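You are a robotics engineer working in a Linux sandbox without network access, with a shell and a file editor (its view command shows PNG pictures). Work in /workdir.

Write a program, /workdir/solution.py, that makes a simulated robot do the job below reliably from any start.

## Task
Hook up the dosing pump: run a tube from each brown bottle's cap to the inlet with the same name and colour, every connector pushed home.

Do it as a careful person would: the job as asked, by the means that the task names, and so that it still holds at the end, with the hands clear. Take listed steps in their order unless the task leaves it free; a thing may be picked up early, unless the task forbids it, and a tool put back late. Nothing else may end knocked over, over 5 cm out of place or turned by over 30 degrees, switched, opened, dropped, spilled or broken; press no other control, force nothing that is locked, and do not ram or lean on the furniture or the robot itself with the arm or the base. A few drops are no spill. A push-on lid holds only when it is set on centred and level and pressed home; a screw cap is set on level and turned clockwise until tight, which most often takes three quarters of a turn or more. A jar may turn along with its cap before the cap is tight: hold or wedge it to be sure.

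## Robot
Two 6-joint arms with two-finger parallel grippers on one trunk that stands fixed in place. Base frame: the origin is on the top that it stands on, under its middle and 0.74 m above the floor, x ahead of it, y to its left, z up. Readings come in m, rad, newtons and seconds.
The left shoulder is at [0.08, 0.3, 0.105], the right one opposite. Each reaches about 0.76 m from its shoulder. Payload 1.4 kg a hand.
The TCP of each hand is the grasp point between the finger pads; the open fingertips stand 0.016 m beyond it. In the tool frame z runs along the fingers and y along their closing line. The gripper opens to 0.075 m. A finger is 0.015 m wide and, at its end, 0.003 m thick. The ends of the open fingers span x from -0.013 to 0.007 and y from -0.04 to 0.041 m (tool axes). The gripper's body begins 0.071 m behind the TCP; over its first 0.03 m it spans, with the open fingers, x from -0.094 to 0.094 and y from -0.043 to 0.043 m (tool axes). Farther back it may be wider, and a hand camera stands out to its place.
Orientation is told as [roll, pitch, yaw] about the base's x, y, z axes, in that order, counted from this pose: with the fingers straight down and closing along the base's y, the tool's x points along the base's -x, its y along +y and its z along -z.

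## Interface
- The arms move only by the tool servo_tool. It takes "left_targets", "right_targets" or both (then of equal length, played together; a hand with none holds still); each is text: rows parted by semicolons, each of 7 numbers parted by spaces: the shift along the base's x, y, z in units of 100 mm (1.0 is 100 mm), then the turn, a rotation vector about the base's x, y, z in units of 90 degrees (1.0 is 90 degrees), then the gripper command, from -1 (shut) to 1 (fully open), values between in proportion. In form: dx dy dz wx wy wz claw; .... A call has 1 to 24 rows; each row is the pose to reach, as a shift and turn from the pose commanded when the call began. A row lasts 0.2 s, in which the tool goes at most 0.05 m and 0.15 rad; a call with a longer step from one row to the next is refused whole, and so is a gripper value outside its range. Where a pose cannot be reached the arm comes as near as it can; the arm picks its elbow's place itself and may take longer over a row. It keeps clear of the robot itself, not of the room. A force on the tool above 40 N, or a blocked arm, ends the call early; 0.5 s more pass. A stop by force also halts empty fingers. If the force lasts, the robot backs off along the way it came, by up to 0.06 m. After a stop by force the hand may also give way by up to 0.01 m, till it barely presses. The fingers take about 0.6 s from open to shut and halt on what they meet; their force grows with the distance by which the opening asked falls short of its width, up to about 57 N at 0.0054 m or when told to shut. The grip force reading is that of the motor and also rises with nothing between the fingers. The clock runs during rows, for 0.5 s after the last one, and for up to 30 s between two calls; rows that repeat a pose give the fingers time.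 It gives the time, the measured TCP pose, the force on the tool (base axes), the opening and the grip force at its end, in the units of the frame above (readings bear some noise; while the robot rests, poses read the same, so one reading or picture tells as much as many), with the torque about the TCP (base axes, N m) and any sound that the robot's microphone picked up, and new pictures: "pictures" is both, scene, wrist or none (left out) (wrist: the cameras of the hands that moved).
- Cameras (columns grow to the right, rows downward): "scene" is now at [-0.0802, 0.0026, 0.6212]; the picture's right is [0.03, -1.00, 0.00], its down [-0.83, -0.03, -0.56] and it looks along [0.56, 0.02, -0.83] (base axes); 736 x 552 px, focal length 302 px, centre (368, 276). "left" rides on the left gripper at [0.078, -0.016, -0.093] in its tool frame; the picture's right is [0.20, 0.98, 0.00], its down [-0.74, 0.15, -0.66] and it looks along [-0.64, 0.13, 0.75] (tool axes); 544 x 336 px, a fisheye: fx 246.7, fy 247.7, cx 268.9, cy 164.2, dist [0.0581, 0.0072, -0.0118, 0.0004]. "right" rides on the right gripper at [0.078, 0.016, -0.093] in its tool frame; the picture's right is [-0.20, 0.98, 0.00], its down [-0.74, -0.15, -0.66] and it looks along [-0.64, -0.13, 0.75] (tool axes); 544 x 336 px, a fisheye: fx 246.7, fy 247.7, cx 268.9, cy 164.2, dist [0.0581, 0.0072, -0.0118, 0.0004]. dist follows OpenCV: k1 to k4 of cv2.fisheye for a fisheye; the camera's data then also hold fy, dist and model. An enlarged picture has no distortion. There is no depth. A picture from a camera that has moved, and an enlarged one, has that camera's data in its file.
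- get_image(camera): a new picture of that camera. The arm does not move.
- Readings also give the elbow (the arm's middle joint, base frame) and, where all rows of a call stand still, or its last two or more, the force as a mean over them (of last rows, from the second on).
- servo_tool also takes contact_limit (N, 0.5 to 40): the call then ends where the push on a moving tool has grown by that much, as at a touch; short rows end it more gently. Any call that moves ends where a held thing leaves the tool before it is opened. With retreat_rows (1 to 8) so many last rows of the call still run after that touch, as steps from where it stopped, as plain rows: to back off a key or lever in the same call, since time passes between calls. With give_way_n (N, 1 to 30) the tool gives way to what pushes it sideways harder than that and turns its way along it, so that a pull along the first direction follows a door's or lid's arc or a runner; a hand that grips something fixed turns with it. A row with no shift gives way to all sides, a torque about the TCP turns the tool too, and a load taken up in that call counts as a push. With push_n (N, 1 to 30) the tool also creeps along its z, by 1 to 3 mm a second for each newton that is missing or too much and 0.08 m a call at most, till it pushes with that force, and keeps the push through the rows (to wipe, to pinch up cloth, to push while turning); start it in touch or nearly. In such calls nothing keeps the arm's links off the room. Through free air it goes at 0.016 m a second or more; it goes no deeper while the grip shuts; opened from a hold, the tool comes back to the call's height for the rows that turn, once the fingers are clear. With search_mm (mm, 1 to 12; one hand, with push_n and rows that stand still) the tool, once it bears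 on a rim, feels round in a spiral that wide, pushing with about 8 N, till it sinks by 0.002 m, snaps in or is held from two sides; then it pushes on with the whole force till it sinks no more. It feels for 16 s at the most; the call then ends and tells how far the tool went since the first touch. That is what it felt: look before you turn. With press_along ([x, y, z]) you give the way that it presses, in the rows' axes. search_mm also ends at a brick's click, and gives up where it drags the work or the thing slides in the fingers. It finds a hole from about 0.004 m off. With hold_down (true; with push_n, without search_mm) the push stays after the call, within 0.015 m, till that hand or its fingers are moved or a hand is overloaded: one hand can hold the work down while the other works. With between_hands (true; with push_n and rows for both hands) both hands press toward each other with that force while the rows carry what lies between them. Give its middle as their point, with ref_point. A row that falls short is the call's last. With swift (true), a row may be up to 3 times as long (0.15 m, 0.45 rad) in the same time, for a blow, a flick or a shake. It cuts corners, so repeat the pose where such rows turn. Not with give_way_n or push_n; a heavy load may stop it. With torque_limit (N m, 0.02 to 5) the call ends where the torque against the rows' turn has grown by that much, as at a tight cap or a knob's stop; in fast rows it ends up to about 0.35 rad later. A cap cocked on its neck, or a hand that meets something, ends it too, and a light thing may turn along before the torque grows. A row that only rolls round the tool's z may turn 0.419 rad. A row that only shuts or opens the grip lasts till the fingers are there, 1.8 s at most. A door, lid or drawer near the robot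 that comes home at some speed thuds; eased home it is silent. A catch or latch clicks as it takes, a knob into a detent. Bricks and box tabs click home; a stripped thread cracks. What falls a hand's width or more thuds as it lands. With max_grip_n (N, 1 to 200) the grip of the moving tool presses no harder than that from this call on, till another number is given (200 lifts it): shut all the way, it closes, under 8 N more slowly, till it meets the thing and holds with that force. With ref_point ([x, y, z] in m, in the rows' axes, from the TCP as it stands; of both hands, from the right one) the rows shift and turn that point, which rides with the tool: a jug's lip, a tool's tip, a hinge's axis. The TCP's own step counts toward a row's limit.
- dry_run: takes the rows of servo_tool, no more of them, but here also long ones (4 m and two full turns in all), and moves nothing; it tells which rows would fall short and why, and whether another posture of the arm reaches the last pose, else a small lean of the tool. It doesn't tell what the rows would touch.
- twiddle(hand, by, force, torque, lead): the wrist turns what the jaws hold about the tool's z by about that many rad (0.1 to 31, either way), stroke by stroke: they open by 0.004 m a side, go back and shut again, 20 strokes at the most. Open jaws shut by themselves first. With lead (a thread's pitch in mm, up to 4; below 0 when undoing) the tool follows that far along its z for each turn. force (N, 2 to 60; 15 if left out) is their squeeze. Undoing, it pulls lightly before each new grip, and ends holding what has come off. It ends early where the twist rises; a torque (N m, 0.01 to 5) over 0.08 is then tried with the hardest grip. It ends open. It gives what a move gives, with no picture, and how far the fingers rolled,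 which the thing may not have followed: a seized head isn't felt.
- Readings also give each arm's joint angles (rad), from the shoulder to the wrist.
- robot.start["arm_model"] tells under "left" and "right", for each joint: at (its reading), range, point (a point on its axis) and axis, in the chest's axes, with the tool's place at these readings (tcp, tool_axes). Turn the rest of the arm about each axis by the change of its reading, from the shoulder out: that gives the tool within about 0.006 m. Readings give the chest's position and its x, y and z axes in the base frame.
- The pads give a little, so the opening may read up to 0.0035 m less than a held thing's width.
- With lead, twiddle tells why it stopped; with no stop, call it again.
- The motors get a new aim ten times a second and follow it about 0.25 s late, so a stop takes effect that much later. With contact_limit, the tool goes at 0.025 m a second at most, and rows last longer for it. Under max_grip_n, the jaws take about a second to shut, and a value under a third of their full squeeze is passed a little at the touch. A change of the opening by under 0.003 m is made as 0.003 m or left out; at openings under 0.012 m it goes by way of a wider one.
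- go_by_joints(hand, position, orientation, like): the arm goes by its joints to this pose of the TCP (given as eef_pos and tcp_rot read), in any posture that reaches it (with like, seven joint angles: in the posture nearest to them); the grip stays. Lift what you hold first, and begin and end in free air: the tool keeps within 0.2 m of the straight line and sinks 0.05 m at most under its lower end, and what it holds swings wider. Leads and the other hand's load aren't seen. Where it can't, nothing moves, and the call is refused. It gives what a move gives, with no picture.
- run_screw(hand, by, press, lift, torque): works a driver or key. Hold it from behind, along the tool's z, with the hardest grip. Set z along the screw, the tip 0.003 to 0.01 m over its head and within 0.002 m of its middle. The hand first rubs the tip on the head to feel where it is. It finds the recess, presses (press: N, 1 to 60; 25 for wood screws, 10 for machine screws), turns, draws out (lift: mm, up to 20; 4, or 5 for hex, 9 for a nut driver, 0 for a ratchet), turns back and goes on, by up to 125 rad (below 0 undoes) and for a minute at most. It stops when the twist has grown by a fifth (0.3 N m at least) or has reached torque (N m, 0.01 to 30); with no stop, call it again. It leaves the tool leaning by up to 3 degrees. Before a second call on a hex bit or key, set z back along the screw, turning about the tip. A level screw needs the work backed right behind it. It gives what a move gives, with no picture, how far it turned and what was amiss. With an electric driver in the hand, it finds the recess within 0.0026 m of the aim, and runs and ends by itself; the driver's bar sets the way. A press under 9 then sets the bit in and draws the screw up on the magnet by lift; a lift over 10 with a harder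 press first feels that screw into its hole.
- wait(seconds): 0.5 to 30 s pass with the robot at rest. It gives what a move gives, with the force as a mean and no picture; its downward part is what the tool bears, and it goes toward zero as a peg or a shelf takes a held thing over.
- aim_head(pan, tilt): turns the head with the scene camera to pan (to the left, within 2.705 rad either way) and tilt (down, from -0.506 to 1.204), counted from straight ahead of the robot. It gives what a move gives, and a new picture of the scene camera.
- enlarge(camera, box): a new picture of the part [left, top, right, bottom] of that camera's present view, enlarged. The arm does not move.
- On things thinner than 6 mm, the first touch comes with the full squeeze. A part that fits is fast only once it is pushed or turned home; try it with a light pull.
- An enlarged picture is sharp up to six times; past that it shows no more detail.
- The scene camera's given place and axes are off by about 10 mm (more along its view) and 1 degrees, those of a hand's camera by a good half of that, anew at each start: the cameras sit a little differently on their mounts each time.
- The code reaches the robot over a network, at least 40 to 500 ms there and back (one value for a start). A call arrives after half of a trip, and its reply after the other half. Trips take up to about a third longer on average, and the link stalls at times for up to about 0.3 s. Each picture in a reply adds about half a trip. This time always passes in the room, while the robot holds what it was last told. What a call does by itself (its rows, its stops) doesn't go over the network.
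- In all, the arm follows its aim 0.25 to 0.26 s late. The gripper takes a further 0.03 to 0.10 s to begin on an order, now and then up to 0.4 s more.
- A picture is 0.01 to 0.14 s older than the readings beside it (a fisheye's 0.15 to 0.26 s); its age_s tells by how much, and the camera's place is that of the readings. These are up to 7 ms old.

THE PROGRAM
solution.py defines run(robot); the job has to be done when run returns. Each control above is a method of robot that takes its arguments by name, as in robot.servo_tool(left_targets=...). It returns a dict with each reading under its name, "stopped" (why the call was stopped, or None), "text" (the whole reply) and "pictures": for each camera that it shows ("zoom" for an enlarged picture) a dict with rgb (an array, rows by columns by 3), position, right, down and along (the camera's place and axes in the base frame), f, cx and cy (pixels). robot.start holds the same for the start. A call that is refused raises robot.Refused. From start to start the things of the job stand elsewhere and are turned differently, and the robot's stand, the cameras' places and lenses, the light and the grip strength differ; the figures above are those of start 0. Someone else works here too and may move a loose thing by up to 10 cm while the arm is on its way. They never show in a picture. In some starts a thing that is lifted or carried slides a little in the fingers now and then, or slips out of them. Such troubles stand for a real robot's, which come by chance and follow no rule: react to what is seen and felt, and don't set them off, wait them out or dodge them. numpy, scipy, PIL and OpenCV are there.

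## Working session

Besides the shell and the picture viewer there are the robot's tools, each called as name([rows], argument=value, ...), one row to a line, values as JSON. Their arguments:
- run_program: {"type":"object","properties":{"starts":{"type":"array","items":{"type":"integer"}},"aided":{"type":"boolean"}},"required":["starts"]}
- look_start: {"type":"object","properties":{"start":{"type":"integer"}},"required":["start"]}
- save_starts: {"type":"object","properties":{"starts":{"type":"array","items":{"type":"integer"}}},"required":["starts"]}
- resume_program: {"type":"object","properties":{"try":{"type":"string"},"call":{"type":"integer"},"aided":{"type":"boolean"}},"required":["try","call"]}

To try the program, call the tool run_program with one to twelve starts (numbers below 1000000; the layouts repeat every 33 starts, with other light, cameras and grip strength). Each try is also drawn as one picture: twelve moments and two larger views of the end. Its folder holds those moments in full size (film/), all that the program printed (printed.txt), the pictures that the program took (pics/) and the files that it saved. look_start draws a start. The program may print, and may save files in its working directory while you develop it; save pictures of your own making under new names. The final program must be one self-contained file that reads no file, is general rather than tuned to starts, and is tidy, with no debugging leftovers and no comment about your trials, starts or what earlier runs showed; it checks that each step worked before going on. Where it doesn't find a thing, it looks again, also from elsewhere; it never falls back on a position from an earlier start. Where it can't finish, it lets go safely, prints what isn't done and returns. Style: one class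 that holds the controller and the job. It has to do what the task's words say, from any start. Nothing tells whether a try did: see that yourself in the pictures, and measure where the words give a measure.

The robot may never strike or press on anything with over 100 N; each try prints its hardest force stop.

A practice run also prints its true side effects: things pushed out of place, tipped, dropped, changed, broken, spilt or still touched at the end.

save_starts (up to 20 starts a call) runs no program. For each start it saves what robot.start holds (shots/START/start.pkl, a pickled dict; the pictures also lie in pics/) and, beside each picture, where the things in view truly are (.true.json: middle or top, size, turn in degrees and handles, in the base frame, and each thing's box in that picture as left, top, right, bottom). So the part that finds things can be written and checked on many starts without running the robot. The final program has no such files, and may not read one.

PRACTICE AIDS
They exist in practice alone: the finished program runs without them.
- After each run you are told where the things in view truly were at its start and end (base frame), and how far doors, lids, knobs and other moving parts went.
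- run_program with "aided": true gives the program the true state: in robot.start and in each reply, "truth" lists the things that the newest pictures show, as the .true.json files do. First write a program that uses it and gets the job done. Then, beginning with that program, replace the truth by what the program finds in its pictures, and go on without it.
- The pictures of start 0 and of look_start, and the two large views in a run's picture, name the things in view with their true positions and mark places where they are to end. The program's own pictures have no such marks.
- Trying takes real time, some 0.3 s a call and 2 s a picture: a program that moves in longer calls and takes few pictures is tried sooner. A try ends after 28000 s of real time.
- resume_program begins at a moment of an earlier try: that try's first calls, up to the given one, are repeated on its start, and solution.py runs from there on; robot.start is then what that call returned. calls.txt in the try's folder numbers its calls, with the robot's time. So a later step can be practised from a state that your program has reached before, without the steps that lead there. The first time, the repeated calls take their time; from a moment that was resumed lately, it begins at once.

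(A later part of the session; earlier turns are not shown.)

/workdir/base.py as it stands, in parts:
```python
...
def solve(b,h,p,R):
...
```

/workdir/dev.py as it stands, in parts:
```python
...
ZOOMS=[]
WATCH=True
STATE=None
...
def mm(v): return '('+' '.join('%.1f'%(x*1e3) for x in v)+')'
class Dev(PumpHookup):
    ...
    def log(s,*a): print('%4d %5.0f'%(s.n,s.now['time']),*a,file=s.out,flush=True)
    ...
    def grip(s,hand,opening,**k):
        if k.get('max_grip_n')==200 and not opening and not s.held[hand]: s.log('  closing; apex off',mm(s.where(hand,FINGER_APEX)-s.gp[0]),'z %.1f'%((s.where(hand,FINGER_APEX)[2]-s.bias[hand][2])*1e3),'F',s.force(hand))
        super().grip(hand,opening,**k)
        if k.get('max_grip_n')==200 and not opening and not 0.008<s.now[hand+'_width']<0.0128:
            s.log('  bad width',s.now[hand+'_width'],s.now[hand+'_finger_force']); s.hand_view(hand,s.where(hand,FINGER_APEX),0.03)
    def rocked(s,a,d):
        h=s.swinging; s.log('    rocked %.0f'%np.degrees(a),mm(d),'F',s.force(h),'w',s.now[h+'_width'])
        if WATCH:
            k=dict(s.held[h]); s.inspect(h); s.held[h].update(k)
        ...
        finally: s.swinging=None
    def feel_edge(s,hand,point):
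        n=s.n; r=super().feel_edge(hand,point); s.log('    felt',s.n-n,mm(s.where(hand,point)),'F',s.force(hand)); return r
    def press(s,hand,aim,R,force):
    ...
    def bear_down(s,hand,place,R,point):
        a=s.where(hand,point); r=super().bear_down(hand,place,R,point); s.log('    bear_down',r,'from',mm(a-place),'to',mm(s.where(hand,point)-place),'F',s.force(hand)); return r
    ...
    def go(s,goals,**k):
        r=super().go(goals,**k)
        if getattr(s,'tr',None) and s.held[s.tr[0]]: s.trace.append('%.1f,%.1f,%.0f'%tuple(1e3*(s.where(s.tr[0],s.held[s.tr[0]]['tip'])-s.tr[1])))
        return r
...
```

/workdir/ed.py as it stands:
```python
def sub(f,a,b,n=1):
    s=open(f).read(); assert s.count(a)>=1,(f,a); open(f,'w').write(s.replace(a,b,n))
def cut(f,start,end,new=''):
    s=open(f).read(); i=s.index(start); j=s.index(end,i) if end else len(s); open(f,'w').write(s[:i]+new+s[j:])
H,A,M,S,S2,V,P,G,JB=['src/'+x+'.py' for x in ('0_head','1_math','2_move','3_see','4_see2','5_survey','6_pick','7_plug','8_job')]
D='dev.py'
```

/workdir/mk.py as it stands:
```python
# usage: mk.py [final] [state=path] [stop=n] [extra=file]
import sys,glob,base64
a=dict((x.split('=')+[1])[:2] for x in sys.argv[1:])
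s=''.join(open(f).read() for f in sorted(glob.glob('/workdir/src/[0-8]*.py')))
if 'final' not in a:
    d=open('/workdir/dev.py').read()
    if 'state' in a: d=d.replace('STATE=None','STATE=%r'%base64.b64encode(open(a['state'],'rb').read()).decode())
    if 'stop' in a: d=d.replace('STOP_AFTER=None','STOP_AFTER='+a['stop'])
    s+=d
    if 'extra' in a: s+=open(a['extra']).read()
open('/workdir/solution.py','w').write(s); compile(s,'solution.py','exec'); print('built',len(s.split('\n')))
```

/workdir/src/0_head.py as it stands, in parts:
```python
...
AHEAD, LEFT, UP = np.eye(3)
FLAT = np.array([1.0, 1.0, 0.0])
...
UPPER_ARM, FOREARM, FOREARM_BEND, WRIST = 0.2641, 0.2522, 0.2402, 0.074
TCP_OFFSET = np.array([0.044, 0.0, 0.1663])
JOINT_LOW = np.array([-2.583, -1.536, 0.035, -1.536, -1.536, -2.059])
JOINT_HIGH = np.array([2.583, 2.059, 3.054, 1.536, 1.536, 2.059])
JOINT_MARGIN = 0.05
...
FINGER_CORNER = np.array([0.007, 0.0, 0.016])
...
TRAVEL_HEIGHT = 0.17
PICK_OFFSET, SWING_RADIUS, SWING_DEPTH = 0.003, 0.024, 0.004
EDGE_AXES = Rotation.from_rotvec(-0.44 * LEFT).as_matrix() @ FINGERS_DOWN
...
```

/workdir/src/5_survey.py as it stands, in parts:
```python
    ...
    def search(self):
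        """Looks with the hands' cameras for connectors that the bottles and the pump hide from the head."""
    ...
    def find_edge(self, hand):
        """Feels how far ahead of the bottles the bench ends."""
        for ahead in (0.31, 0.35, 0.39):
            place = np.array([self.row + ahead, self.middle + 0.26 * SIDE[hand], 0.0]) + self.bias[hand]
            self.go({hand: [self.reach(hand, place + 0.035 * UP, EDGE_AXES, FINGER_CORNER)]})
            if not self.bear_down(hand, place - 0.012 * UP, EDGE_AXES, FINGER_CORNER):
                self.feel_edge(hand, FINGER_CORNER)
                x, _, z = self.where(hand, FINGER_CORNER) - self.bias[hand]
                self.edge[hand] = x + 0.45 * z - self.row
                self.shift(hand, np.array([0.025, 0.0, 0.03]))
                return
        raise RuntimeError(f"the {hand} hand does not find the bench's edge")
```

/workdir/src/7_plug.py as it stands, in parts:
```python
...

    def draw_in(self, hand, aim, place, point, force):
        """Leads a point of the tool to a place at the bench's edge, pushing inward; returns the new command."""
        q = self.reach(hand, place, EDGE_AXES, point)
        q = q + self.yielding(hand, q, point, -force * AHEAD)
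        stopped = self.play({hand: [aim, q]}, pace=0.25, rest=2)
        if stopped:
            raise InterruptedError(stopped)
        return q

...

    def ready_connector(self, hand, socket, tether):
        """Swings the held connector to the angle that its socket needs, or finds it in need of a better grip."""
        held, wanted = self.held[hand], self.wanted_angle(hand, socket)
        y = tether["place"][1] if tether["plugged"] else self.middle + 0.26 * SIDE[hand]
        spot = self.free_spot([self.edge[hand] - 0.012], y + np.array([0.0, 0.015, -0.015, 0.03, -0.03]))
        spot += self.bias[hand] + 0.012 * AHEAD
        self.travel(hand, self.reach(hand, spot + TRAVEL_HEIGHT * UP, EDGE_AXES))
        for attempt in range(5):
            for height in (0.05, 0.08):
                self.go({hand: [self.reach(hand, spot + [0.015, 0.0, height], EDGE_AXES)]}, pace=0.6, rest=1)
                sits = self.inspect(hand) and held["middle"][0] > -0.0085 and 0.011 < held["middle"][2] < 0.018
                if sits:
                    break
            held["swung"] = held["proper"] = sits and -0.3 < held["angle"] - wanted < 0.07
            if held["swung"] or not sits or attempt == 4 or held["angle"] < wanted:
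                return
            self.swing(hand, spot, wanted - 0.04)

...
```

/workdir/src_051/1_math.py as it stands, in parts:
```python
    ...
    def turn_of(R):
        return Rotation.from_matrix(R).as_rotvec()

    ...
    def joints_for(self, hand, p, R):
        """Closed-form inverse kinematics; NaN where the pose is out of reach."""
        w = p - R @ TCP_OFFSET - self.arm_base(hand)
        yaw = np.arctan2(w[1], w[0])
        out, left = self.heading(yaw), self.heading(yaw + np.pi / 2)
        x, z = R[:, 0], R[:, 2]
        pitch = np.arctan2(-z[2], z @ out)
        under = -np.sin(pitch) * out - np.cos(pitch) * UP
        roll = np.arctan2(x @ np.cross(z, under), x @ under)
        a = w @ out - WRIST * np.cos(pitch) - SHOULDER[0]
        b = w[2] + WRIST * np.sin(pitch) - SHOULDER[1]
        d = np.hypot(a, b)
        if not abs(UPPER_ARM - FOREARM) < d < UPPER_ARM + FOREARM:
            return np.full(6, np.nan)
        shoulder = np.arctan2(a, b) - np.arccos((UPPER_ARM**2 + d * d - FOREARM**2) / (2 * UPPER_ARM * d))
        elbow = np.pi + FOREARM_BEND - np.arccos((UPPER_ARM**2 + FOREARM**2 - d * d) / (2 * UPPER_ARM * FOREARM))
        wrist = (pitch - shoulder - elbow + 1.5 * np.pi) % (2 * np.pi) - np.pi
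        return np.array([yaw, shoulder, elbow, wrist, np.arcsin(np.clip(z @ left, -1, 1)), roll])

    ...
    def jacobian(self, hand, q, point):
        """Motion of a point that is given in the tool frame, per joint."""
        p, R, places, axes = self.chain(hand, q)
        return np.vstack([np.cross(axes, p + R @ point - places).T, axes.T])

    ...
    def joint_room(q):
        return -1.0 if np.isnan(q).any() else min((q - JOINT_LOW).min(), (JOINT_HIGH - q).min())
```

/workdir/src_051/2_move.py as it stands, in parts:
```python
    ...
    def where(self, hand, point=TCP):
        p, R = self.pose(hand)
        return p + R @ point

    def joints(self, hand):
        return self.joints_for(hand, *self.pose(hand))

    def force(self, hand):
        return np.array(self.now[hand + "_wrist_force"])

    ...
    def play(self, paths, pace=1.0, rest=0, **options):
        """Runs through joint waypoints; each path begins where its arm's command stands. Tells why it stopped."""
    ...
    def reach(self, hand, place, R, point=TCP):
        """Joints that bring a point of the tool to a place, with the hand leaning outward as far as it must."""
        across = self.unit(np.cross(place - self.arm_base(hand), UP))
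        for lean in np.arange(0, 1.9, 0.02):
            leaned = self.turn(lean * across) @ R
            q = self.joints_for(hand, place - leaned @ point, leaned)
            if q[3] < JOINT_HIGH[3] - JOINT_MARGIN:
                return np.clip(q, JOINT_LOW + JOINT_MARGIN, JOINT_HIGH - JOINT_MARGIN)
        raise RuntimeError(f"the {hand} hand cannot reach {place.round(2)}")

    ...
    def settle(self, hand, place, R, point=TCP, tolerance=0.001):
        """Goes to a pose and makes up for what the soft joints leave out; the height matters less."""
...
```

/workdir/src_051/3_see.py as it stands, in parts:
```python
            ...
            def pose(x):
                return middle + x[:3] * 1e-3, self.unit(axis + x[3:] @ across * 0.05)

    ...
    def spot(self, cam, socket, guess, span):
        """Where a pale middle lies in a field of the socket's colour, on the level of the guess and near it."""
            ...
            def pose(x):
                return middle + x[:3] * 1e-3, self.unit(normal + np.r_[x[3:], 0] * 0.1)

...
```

resume_program(try="054_start9", call=95, aided=true)

```text
start 9: the program ran to its end; ended at 307 s after 85 calls; force stops 0; side effects: feed tube a is still touched; feed tube b is still touched; feed tube is still touched; picture: runs/056_start9/film.png
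truly, at the start (base frame, m): feed tube middle [0.383, 0.066, 0.003]; tube connector middle [0.385, -0.181, 0.006], turned 0.0 degrees; tube connector middle [0.381, 0.313, 0.006], turned -180.0 degrees; feed tube middle [0.36, -0.019, 0.003]; tube connector middle [0.36, -0.266, 0.006], turned 0.0 degrees; tube connector middle [0.362, 0.228, 0.006], turned 180.0 degrees; feed tube middle [0.293, -0.059, 0.003]; tube connector middle [0.29, -0.305, 0.006], turned -1.0 degrees; tube connector middle [0.295, 0.189, 0.006], turned 179.0 degrees; feed tube middle [0.248, 0.086, 0.003]; tube connector middle [0.231, -0.161, 0.006], turned -4.0 degrees; tube connector middle [0.264, 0.332, 0.006], turned 176.0 degrees; catch bottle middle [0.3, -0.383, 0.046], turned 90.0 degrees; catch bottle middle [0.3, -0.467, 0.046], turned 90.0 degrees; marine feed bottle middle [0.175, 0.295, 0.055], turned 90.0 degrees; violet feed bottle middle [0.175, 0.215, 0.055], turned 90.0 degrees
truly, at the end (base frame, m): feed tube middle [0.383, 0.066, 0.003]; tube connector middle [0.385, -0.181, 0.006], turned 0.0 degrees; feed tube middle [0.36, -0.02, 0.003]; tube connector middle [0.36, -0.267, 0.006], turned 0.0 degrees; tube connector middle [0.362, 0.227, 0.006], turned 180.0 degrees; feed tube middle [0.293, -0.058, 0.003]; tube connector middle [0.29, -0.305, 0.006], turned -1.0 degrees; tube connector middle [0.295, 0.189, 0.006], turned 179.0 degrees; feed tube middle [0.478, -0.098, 0.116]; tube connector middle [0.479, -0.206, 0.048], turned -76.0 degrees; dosing pump middle [0.185, 0.05, 0.039], turned 85.0 degrees; catch bottle middle [0.3, -0.383, 0.046], turned 90.0 degrees; amber feed bottle middle [0.175, -0.115, 0.055], turned 90.0 degrees; violet feed bottle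 middle [0.175, 0.215, 0.055], turned 90.0 degrees; citrus feed bottle middle [0.175, -0.195, 0.055], turned 90.0 degrees; catch bottle middle [0.3, -0.467, 0.046], turned 90.0 degrees
```

```bash
cd /workdir; grep -v FORCE runs/056_start9/log.txt | cut -c1-130
```

```text
  98   172   inspect left True ('(1.2 -0.1 13.7)', 57.7, 1.1, 0.92) w 0.0105
  98   172 SWING left 10 0.012 0.007 5
 101   177  start (18.6 -0.1 -10.0) [ 0.8 -0.6  1. ]
 103   180   k 0.3 (9.1 0.1 -14.5) [ 2.4 -0.2  1.6] lean 9.0
 104   182   k 0.5 (6.8 -0.2 -13.5) [ 3.1 -0.2  0.4] lean 9.1
 105   184   k 0.65 (5.1 -0.4 -11.9) [ 3.7 -1.   0.6] lean 9.3
 106   186   k 0.8 (-1.2 -0.2 -9.5) [ 4.8 -0.1 -0.2] lean 8.7
 107   187   k 1.0 (-1.5 -0.3 -9.4) [ 7.2 -0.2 -1. ] lean 9.3
 111   191   inspect left True ('(-1.0 -0.2 13.4)', 37.9, 0.6, 0.85) w 0.0105
 111   191 SWING left 10 0.012 0.007 5
 114   196  start (8.9 -0.3 -14.2) [-0.8 -1.  -0.2]
 116   199   k 0.3 (1.6 0.2 -16.1) [ 1.4 -0.5  0.4] lean 7.9
 117   201   k 0.5 (0.1 -0.6 -15.7) [ 5.1 -1.6  0.2] lean 8.0
 118   203   k 0.65 (-0.2 -0.2 -15.5) [ 5.  -1.1 -0.7] lean 8.1
 119   205   k 0.8 (-0.2 -0.3 -15.7) [ 4.6 -0.3 -1.2] lean 8.5
 120   208   k 1.0 (-0.6 -1.0 -15.9) [ 7.5 -0.4 -2.9] lean 8.9
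 124   212   inspect left True ('(-0.4 -0.2 13.5)', 38.0, 0.6, 0.84) w 0.0105
 124   212 SWING left 0 0.012 0.007 5
 127   217  start (14.1 0.2 -12.7) [-0.2  0.2  0.3]
 129   222   k 0.3 (-0.8 -1.0 -20.1) [-0.5 -0.9 -0.2] lean -2.9
 130   224   k 0.5 (-1.1 0.7 -19.6) [ 1.9  0.1 -1.7] lean -2.6
 131   226   k 0.65 (-1.5 -1.0 -19.3) [ 4.   0.6 -0.2] lean -2.4
 132   228   k 0.8 (-3.1 -0.3 -17.7) [ 4.1  0.1 -0.7] lean -2.0
 133   229   k 1.0 (-3.5 -0.4 -17.5) [ 6.3  0.1 -2.6] lean -1.6
 137   234   inspect left True ('(-1.0 -0.3 14.0)', 31.3, 0.7, 0.86) w 0.0105
 141   243   inspect right True ('(1.2 -0.0 13.6)', 56.1, -0.2, 0.87) w 0.0103
 141   243 SWING right 25 0.012 0.007 5
 144   248  start (13.4 0.1 -14.2) [-0.4 -0.7  0.7]
 146   252   k 0.3 (8.0 -0.2 -16.7) [ 2.1 -1.3  1.1] lean 24.1
 147   254   k 0.5 (7.7 0.2 -16.4) [5.4 0.7 1.5] lean 24.5
 148   258   k 0.65 (6.6 0.1 -16.3) [ 6.6  0.1 -1.6] lean 24.7
 149   259   k 0.8 (5.9 0.2 -16.6) [ 6.2 -0.4 -2.1] lean 24.9
 150   261   k 1.0 (5.6 0.4 -16.4) [ 9.6 -1.  -2.9] lean 25.1
 154   266   inspect right True ('(1.5 0.4 13.4)', 55.8, -0.2, 0.84) w 0.0103
 154   266 SWING right 10 0.012 0.007 5
 157   271  start (19.9 0.0 -10.9) [-0.4 -0.3  0.2]
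 159   275   k 0.3 (2.7 -1.2 -19.0) [ 2.2  0.4 -0.4] lean 6.9
 160   278   k 0.5 (1.2 -2.2 -19.4) [ 3.1 -0.1 -0.8] lean 7.4
 161   280   k 0.65 (0.2 -1.0 -18.8) [4.2 0.4 0.7] lean 7.6
 162   281   k 0.8 (-0.5 -0.8 -17.8) [ 5.9  0.3 -0.6] lean 8.1
 163   282   k 1.0 (-0.6 -0.6 -17.5) [ 8.1  1.2 -1. ] lean 9.0
 167   287   inspect right True ('(0.7 0.4 14.0)', 51.8, -0.1, 0.92) w 0.0103
 167   287 SWING right 0 0.012 0.007 5
 170   292  start (18.2 0.2 -13.0) [-0.5  0.4 -0.8]
 172   296   k 0.3 (0.9 -2.9 -21.9) [0.5 0.5 0.1] lean -3.6
 173   298   k 0.5 (0.1 -1.1 -21.4) [ 0.9 -0.5 -0.7] lean -3.0
 174   299   k 0.65 (-0.8 -1.5 -20.0) [ 3.8  0.3 -1.7] lean -2.4
 175   301   k 0.8 (-3.1 -0.9 -17.3) [ 3.9 -0.5  0.4] lean -2.3
 176   302   k 1.0 (-3.4 -0.7 -17.0) [ 7.5 -0.3 -0.8] lean -1.6
 180   306   inspect right True ('(-0.5 0.9 14.7)', 36.9, -0.0, 0.92) w 0.0103
```

```bash
cd /workdir; cat > p6.py <<'E'
from ed import *
cut(G,"    def draw_in(","    def ready_connector(",'''    def draw_in(self, hand, aim, point, step, rise):
        """Leads a point of the tool inward and up by so much, whatever holds it back; returns the new command."""
        twist = np.r_[-step, 0.0, rise, 0.7 * self.turn_of(EDGE_AXES @ self.pose(hand)[1].T)]
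        q = aim + np.linalg.solve(self.jacobian(hand, self.joints(hand), point), twist)
        stopped = self.play({hand: [aim, q]}, pace=0.25, rest=1)
        if stopped:
            raise InterruptedError(stopped)
        return q

    def feel_edge(self, hand, point, level):
        """Draws a point of the tool inward on a level till it stalls at the bench's edge; returns the command."""
        aim, stalls = self.joints(hand), 0
        for _ in range(16):
            x, _, z = self.where(hand, point)
            aim = self.draw_in(hand, aim, point, EDGE_STEP, 0.8 * (level - z))
            stalls = stalls + 1 if x - self.where(hand, point)[0] < 0.4 * EDGE_STEP else 0
            if stalls == 2:
                return aim
        raise InterruptedError(f"the {hand} hand does not feel the bench's edge")

    def swing(self, hand, spot, angle):
        """Hooks the spigot behind the bench's edge and draws it in, so that it turns in a loose grip to this angle."""
        held = self.held[hand]
        tip, pivot = held["tip"], held["tip"] - SWING_RADIUS * held["axis"]
        self.settle(hand, spot + [-0.012, 0.0, 0.012], EDGE_AXES, tip, 0.003)
        self.bear_down(hand, spot + [-0.012, 0.0, -0.012], EDGE_AXES, tip)
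        level = min(self.where(hand, tip)[2], spot[2] + 0.006) - SWING_DEPTH
        self.go({hand: [self.reach(hand, spot * FLAT + [ahead, 0.0, level + height], EDGE_AXES, tip)
                        for ahead, height in ((-0.012, 0.018), (0.03, 0.018), (0.036, 0.0), (0.02, 0.0))]}, pace=0.5, rest=1)
        self.go({hand: [self.reach(hand, spot * FLAT + [0.008, 0.0, level], EDGE_AXES, tip)]}, pace=0.4, rest=1)
        aim = self.feel_edge(hand, tip, level)
        edge = self.where(hand, tip)[0]
        self.grip(hand, 0.0, max_grip_n=1)
        for _ in range(12):
            x, _, z = self.where(hand, pivot)
            slant = np.arcsin(np.clip((x - edge) / SWING_RADIUS, -1, 1))
            left = slant + np.arcsin(self.pose(hand)[1][0, 2]) - angle
            sunk = level - z + SWING_RADIUS * np.cos(slant)
            self.rocked(left + angle, np.array([x - edge, 0, -sunk]))
            if left < 0.04:
                break
            aim = self.draw_in(hand, aim, pivot, min(EDGE_STEP, 0.001 + SWING_RADIUS * left), 0.8 * sunk)
        self.grip(hand, 0.0, max_grip_n=200)

''')
sub(H,"PICK_OFFSET, SWING_RADIUS, SWING_DEPTH = 0.003, 0.024, 0.004","PICK_OFFSET, SWING_RADIUS, SWING_DEPTH, EDGE_STEP = 0.003, 0.024, 0.0065, 0.005")
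sub(V,"self.feel_edge(hand, FINGER_CORNER)","self.feel_edge(hand, FINGER_CORNER, place[2] - 0.008)")
sub(D,"""    def feel_edge(s,hand,point):
        n=s.n; r=super().feel_edge(hand,point); s.log('    felt',s.n-n,mm(s.where(hand,point)),'F',s.force(hand)); return r""",
"""    def feel_edge(s,hand,point,level):
        n=s.n; a=s.where(hand,point); r=super().feel_edge(hand,point,level); s.log('    felt',s.n-n,'from',mm(a-level*UP),'to',mm(s.where(hand,point)-level*UP),'level %.1f'%(level*1e3),'F',s.force(hand)); return r""")
sub(D,"WATCH=True","WATCH=False")
E
python3 p6.py; python3 mk.py state=runs/054_start9/state_95.pkl stop=5;  grep -n "step" runs/054_start9/log.txt runs/054_start19/log.txt; grep inspect runs/054_start19/log.txt | cut -c1-100
```

```text
built 1455
runs/054_start9/log.txt:13:  50    87 --- step 0
runs/054_start9/log.txt:19:  65   107 --- step 1
runs/054_start9/log.txt:27:  95   166 --- step 2
runs/054_start9/log.txt:79: 176   265 --- step 3
runs/054_start9/log.txt:81: 182   280 --- step 4
runs/054_start19/log.txt:13:  49    83 --- step 0
runs/054_start19/log.txt:19:  67   104 --- step 1
runs/054_start19/log.txt:27:  92   155 --- step 2
runs/054_start19/log.txt:39: 113   183 --- step 3
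runs/054_start19/log.txt:41: 121   199 --- step 4
  95   162   inspect left True ('(2.9 -1.5 16.5)', 58.2, 1.0, 0.81) w 0.0101
 105   174   inspect left False False w 0.0101
 108   178   inspect left True ('(0.6 -1.7 17.7)', 27.1, 1.0, 0.99) w 0.0112
 111   181   inspect left True ('(0.4 -1.8 18.1)', 27.1, 0.9, 0.92) w 0.0101
 113   183   inspect left True ('(0.4 -2.8 18.3)', 27.2, 0.9, 0.91) w 0.0101
```

resume_program(try="054_start9", call=95, aided=true)

```text
start 9: the program ran to its end; ended at 271 s after 76 calls; force stops 0; side effects: feed tube a is still touched; feed tube is still touched; picture: runs/057_start9/film.png
truly, at the start (base frame, m): feed tube middle [0.383, 0.066, 0.003]; tube connector middle [0.385, -0.181, 0.006], turned 0.0 degrees; tube connector middle [0.381, 0.313, 0.006], turned -180.0 degrees; feed tube middle [0.36, -0.019, 0.003]; tube connector middle [0.36, -0.266, 0.006], turned 0.0 degrees; tube connector middle [0.362, 0.228, 0.006], turned 180.0 degrees; feed tube middle [0.293, -0.059, 0.003]; tube connector middle [0.29, -0.305, 0.006], turned -1.0 degrees; tube connector middle [0.295, 0.189, 0.006], turned 179.0 degrees; feed tube middle [0.248, 0.086, 0.003]; tube connector middle [0.231, -0.161, 0.006], turned -4.0 degrees; tube connector middle [0.264, 0.332, 0.006], turned 176.0 degrees; catch bottle middle [0.3, -0.383, 0.046], turned 90.0 degrees; catch bottle middle [0.3, -0.467, 0.046], turned 90.0 degrees; marine feed bottle middle [0.175, 0.295, 0.055], turned 90.0 degrees; violet feed bottle middle [0.175, 0.215, 0.055], turned 90.0 degrees
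truly, at the end (base frame, m): feed tube middle [0.383, 0.066, 0.003]; tube connector middle [0.385, -0.181, 0.006], turned 0.0 degrees; tube connector middle [0.381, 0.313, 0.006], turned -180.0 degrees; feed tube middle [0.36, -0.02, 0.003]; tube connector middle [0.36, -0.267, 0.006], turned 0.0 degrees; tube connector middle [0.362, 0.227, 0.006], turned 180.0 degrees; feed tube middle [0.293, -0.058, 0.003]; tube connector middle [0.29, -0.305, 0.006], turned -1.0 degrees; tube connector middle [0.295, 0.189, 0.006], turned 179.0 degrees; feed tube middle [0.318, -0.09, 0.165]; tube connector middle [0.353, -0.261, 0.139], turned 15.0 degrees; tube connector middle [0.173, -0.024, 0.086], turned -56.0 degrees; catch bottle middle [0.3, -0.383, 0.046], turned 90.0 degrees; citrus feed bottle middle [0.175, -0.195, 0.055], turned 90.0 degrees; thumb nut middle [0.185, -0.385, 0.033], turned 90.0 degrees; catch bottle middle [0.3, -0.467, 0.046], turned 90.0 degrees
stopped early
```

```bash
cd /workdir; grep -E "step|swing|rocked|felt|bear_down|inspect|SAY|Error" runs/057_start9/log.txt | cut -c1-140 | head -70
```

```text
  95   166 --- step 2
  98   173   inspect left True ('(1.3 -0.2 13.7)', 57.8, 1.6, 0.79) w 0.0105
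  98   173 swing left 22 (450.7 309.2 -0.4)
 101   178     bear_down True from (-1.2 -1.0 17.5) to (0.9 -0.8 13.3) F [ 1.  -0.1  2.1]
 106   184     felt 3 from (459.6 309.1 1.7) to (452.8 309.4 2.2) level -5.6 F [ 2.1 -0.3  0.4]
 107   185     rocked 58 (12.5 0.0 2.2) F [ 1.8 -0.2  0.8] w 0.0112
 108   187     rocked 57 (12.2 0.0 2.0) F [ 2.8  0.5 -0.4] w 0.0112
 109   188     rocked 55 (11.3 0.0 2.3) F [ 2.8 -0.9 -0.3] w 0.0112
 110   190     rocked 54 (10.9 0.0 2.2) F [ 3.4  0.3 -0.3] w 0.0112
 111   191     rocked 48 (9.0 0.0 1.4) F [ 3.9 -0.2 -0.6] w 0.0112
 112   193     rocked 27 (1.0 0.0 -1.9) F [2.1 0.1 1. ] w 0.0112
 113   194     rocked 17 (-3.3 0.0 -1.6) F [ 3.1 -0.1  0.9] w 0.0112
 116   196   inspect left True ('(-1.0 -0.2 14.2)', 23.1, 0.6, 0.9) w 0.0105
 116   196 --- step 3
 120   206   inspect right True ('(1.6 0.3 13.5)', 55.9, -0.4, 0.84) w 0.0105
 120   206 swing right 17 (451.2 -204.3 0.6)
 124   211     bear_down True from (-1.0 0.6 19.0) to (-1.0 0.7 18.4) F [2.3 0.3 3.4]
 130   219     felt 4 from (460.0 -204.5 2.6) to (450.1 -204.5 1.7) level 0.1 F [ 2.4 -1.   0. ]
 131   220     rocked 55 (11.4 0.0 1.9) F [ 1.6 -0.1 -0.9] w 0.0112
 132   221     rocked 52 (10.2 0.0 1.8) F [ 1.6 -0.4  0.6] w 0.0112
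 133   223     rocked 47 (8.2 0.0 1.1) F [ 1.  -0.5  0.5] w 0.0112
 134   224     rocked 28 (1.2 0.0 -1.9) F [1.9 0.8 0.9] w 0.0112
 135   225     rocked 15 (-4.0 0.0 -0.7) F [2.4 0.7 0.5] w 0.0112
 138   228   inspect right True ('(-2.6 0.2 15.3)', 18.1, 0.5, 1.0) w 0.0105
 138   228 --- step 4
 145   241   inspect left True ('(-2.2 -0.1 15.2)', 23.3, 0.6, 0.91) w 0.0105
 154   250     bear_down True from (-1.5 -0.5 16.3) to (-0.9 -0.6 9.0) F [-0.1 -0.7  2.7]
 171   271 --- step 5
```

```bash
cd /workdir; cat > st.py <<'E'
import re,glob,sys,collections
rows=[]
for f in [x for r in sys.argv[1:] for x in sorted(glob.glob('runs/'+r+'_*/log.txt'))]:
    last=None
    for l in open(f):
        m=re.search(r"inspect (\w+) True \('\(([^)]*)\)', ([-\d.]+).* w (\S+)",l)
        if m: last=[float(v) for v in m[2].split()]+[float(m[3])]
        elif '  insert ' in l and last: rows.append((*last,'True' in l))
        elif 'has lost' in l and last: rows.append((*last,'lost'))
for k,name in ((2,'mz'),(0,'mx')):
    c=collections.defaultdict(collections.Counter)
    for r in rows: c[round(r[k])][r[4]]+=1
    print(name,' | '.join('%d: %d/%d/%d'%(z,c[z][True],c[z][False],c[z]['lost']) for z in sorted(c)))
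E
python3 st.py '04*' '05*'
```

```text
mz 13: 3/0/0 | 14: 43/3/8 | 15: 54/5/4 | 16: 33/0/1 | 17: 6/0/3 | 18: 1/0/0 | 20: 1/0/0 | 22: 0/1/0
mx -10: 0/1/0 | -9: 0/0/2 | -8: 1/0/0 | -7: 3/0/0 | -6: 14/0/1 | -5: 9/1/1 | -4: 25/0/5 | -3: 24/1/4 | -2: 24/1/0 | -1: 13/2/1 | 0: 16/1/0 | 1: 8/2/1 | 2: 2/0/0 | 3: 2/0/0 | 4: 0/0/1
```

```bash
cd /workdir; tail -32 runs/051_start19/log.txt | cut -c1-170 | grep -v '\^^'; cat sm.py
```

```text
  File "solution.py", line 308, in travel
    self.go(goals, pace=0.7)
  File "solution.py", line 1402, in go
    r=super().go(goals,**k)
  File "solution.py", line 235, in go
    stopped = self.play({hand: [self.joints(hand), *path] for hand, path in goals.items()}, **options)
  File "solution.py", line 1359, in play
    r=super().play(paths,**k)
  File "solution.py", line 215, in play
    rows = {hand + "_targets": self.rows(hand, track[first:first + 25]) for hand, track in tracks.items()}
  File "solution.py", line 196, in rows
    return ";".join(" ".join(f"{x:.5f}" for x in row) for row in rows)
  File "solution.py", line 196, in <genexpr>
    return ";".join(" ".join(f"{x:.5f}" for x in row) for row in rows)
  File "solution.py", line 195, in <genexpr>
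    rows = (np.r_[(p - p0) * 10, self.turn_of(R @ R0.T) / (np.pi / 2), claw] for p, R in track[1:])
  File "solution.py", line 103, in turn_of
    return Rotation.from_matrix(R).as_rotvec()
  File "scipy/spatial/transform/_rotation.pyx", line 1159, in scipy.spatial.transform._rotation.Rotation.from_matrix
    u, s, vh = gufunc(a, signature=signature)
    raise LinAlgError("SVD did not converge")
numpy.linalg.LinAlgError: SVD did not converge

# sm.py run: short summary of each start of a batch
import sys,glob,re
for d in sorted(glob.glob('/workdir/runs/'+sys.argv[1]+'*')):
    try: L=open(d+'/log.txt').read().splitlines()
    except Exception: print(d,'no log'); continue
    out=[]; 
    for l in L:
        m=re.match(r'\s*(\d+)\s+(\d+) (.*)',l)
        if not m: out.append(l[:150]); continue
        n,t,x=m.groups(); x=x.strip(); w=x.split()
        if x.startswith('pick'): out.append('P%s%s'%(w[1][0],'' if 'True' in x else '~'))
        elif x.startswith('-> False'): out.append('MISS@'+n)
        elif x.startswith('lay_out'): out.append('lay')
        elif x.startswith('share False'): out.append('NOSHARE@'+n)
        elif x.startswith('swing'): out.append('S'+w[1][0])
        elif x.startswith('inspect'): out.append(re.search(r"', (-?[\d.]+)",x).group(1).split('.')[0]+'°' if 'True' in x else 'INSPECT?@'+n)
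        elif x.startswith('plug'): out.append('[%s %s az%s'%(w[1][0],w[2],w[-1]))
        elif x.startswith('on hole'): out.append('push')
        elif x.startswith('insert'): out.append('OK]'+n if 'True' in x else 'FAIL]@'+n)
        elif x.startswith('sight') and x.endswith('None'): out.append('BLIND@'+n)
        elif x.startswith('SAY'): out.append('"%s"@%s'%(x[4:],n))
        elif x.startswith('put_down'): out.append('PUT%s@%s'%(w[1][0],n))
        elif x.startswith('STOP'): out.append('STOP(%s)@%s'%(x.split(': ')[1][:18],n))
        elif x.startswith('FORCE') or (x.startswith('TXT') and 'snap' not in x and 'would fall' not in x):
            k='F' if x[0]=='F' else ('heard:'+w[2] if 'heard' in x else 'short')
            if out and out[-1].startswith(k+'@'): out[-1]=out[-1].split('x')[0]+'x%d'%(int((out[-1].split('x')+['1'])[1])+1)
            else: out.append(k+'@'+n)
    print(d.split('/')[-1],'t=%s'%t,' '.join(out)[:int(sys.argv[2]) if len(sys.argv)>2 else 1500]); print()
```

```bash
cd /workdir; grep -n -B8 Traceback runs/051_start19/log.txt | cut -c1-170; tail -3 runs/051_start19/calls.txt | cut -c1-250; cat src/3_see.py | grep -n "def " ; cat src/4_see2.py | grep -n "def "
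```

```text
113- 282   418     corner (-2.9 -0.3 22.8) F [ 5.  -0.7 -1.9] w 0.0112
114- 283   419     corner (-3.0 -0.3 22.6) F [ 6.1 -1.1 -1.2] w 0.0112
115- 284   421     corner (-3.4 -0.5 22.9) F [ 1.9 -0.8 -0.6] w 0.0112
116- 285   423     corner (-3.6 -1.0 21.8) F [ 2.6 -0.2  1.3] w 0.0112
117- 286   424     corner (-2.9 -1.0 21.3) F [3.  0.3 1.5] w 0.0104
118- 289   427   inspect left True ('(-1.8 -1.4 15.4)', 19.4, 0.2, 0.87) w 0.0104
119- 289   427 --- step 10
120- 290   427   pump (-0.2 -0.0) (0.8 0.0) []
121: 291   430 Traceback (most recent call last):
289 427.4 s enlarge
290 428.1 s enlarge
291 430.1 s servo_tool
4:    def camera_of(picture, shift=0.0):
10:    def in_tool_frame(cam, p, R):
13:    def zoom(self, name, cam, pixel, half):
21:    def head_view(self, y):
27:    def hand_view(self, hand, place, span):
39:    def project(cam, points):
44:    def rays(cam, pixels):
48:    def on_level(self, cam, pixels, height):
53:    def sample(image, pixels):
61:    def chroma(rgb):
67:    def circle(count):
71:    def sharpen(self, rgb, points, normals):
82:    def blue_blobs(self, cam, least, shadows):
102:    def cast(self, rgb):
111:    def outline_gap(self, cam, middle, axis, pixels):
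122:    def fit_connector(self, cam, edge, middle, axis, prior, grains):
128:            def pose(x):
131:            def misfit(x):
138:    def lying_connectors(self, cam, level, slack):
164:    def sockets_in(self, cam, level):
189:    def colouring(self, cam, socket):
197:    def spot(self, cam, socket, guess, span):
209:    def fit_socket(self, cam, socket, middle):
229:            def pose(x):
232:            def misfit(x):
3:    def lens_shift(self, cam, p, R, width):
29:    def held_connector(self, cam):
44:        def inliers(gap, grain):
```

```bash
cd /workdir; cat > p7.py <<'E'
from ed import *
sub(A,'''"""Closed-form inverse kinematics; NaN where the pose is out of reach."""''','''"""Closed-form inverse kinematics; where the pose is out of reach, the elbow comes out straight."""''')
sub(A,'''        d = np.hypot(a, b)
        if not abs(UPPER_ARM - FOREARM) < d < UPPER_ARM + FOREARM:
            return np.full(6, np.nan)
''','''        d = np.clip(np.hypot(a, b), 0.02, UPPER_ARM + FOREARM - 1e-6)
''')
sub(A,"return -1.0 if np.isnan(q).any() else min((q - JOINT_LOW).min(), (JOINT_HIGH - q).min())","return min((q - JOINT_LOW).min(), (JOINT_HIGH - q).min())")
sub(H,"-1.536, 0.035, -1.536","-1.536, 0.55, -1.536")
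sub(M,"if q[3] < JOINT_HIGH[3] - JOINT_MARGIN:","if q[3] < JOINT_HIGH[3] - JOINT_MARGIN and q[2] > JOINT_LOW[2] + JOINT_MARGIN:")
sub(G,'< 0.018\n','< 0.02\n')
sub(G,"spot[2] + 0.006) - SWING_DEPTH","spot[2] + 0.009) - SWING_DEPTH")
sub(G,"spot + [-0.012, 0.0, 0.012], EDGE_AXES, tip, 0.003","spot + [-0.012, 0.0, 0.018], EDGE_AXES, tip, 0.003")
E
python3 p7.py; python3 mk.py
```

```text
built 1453
```

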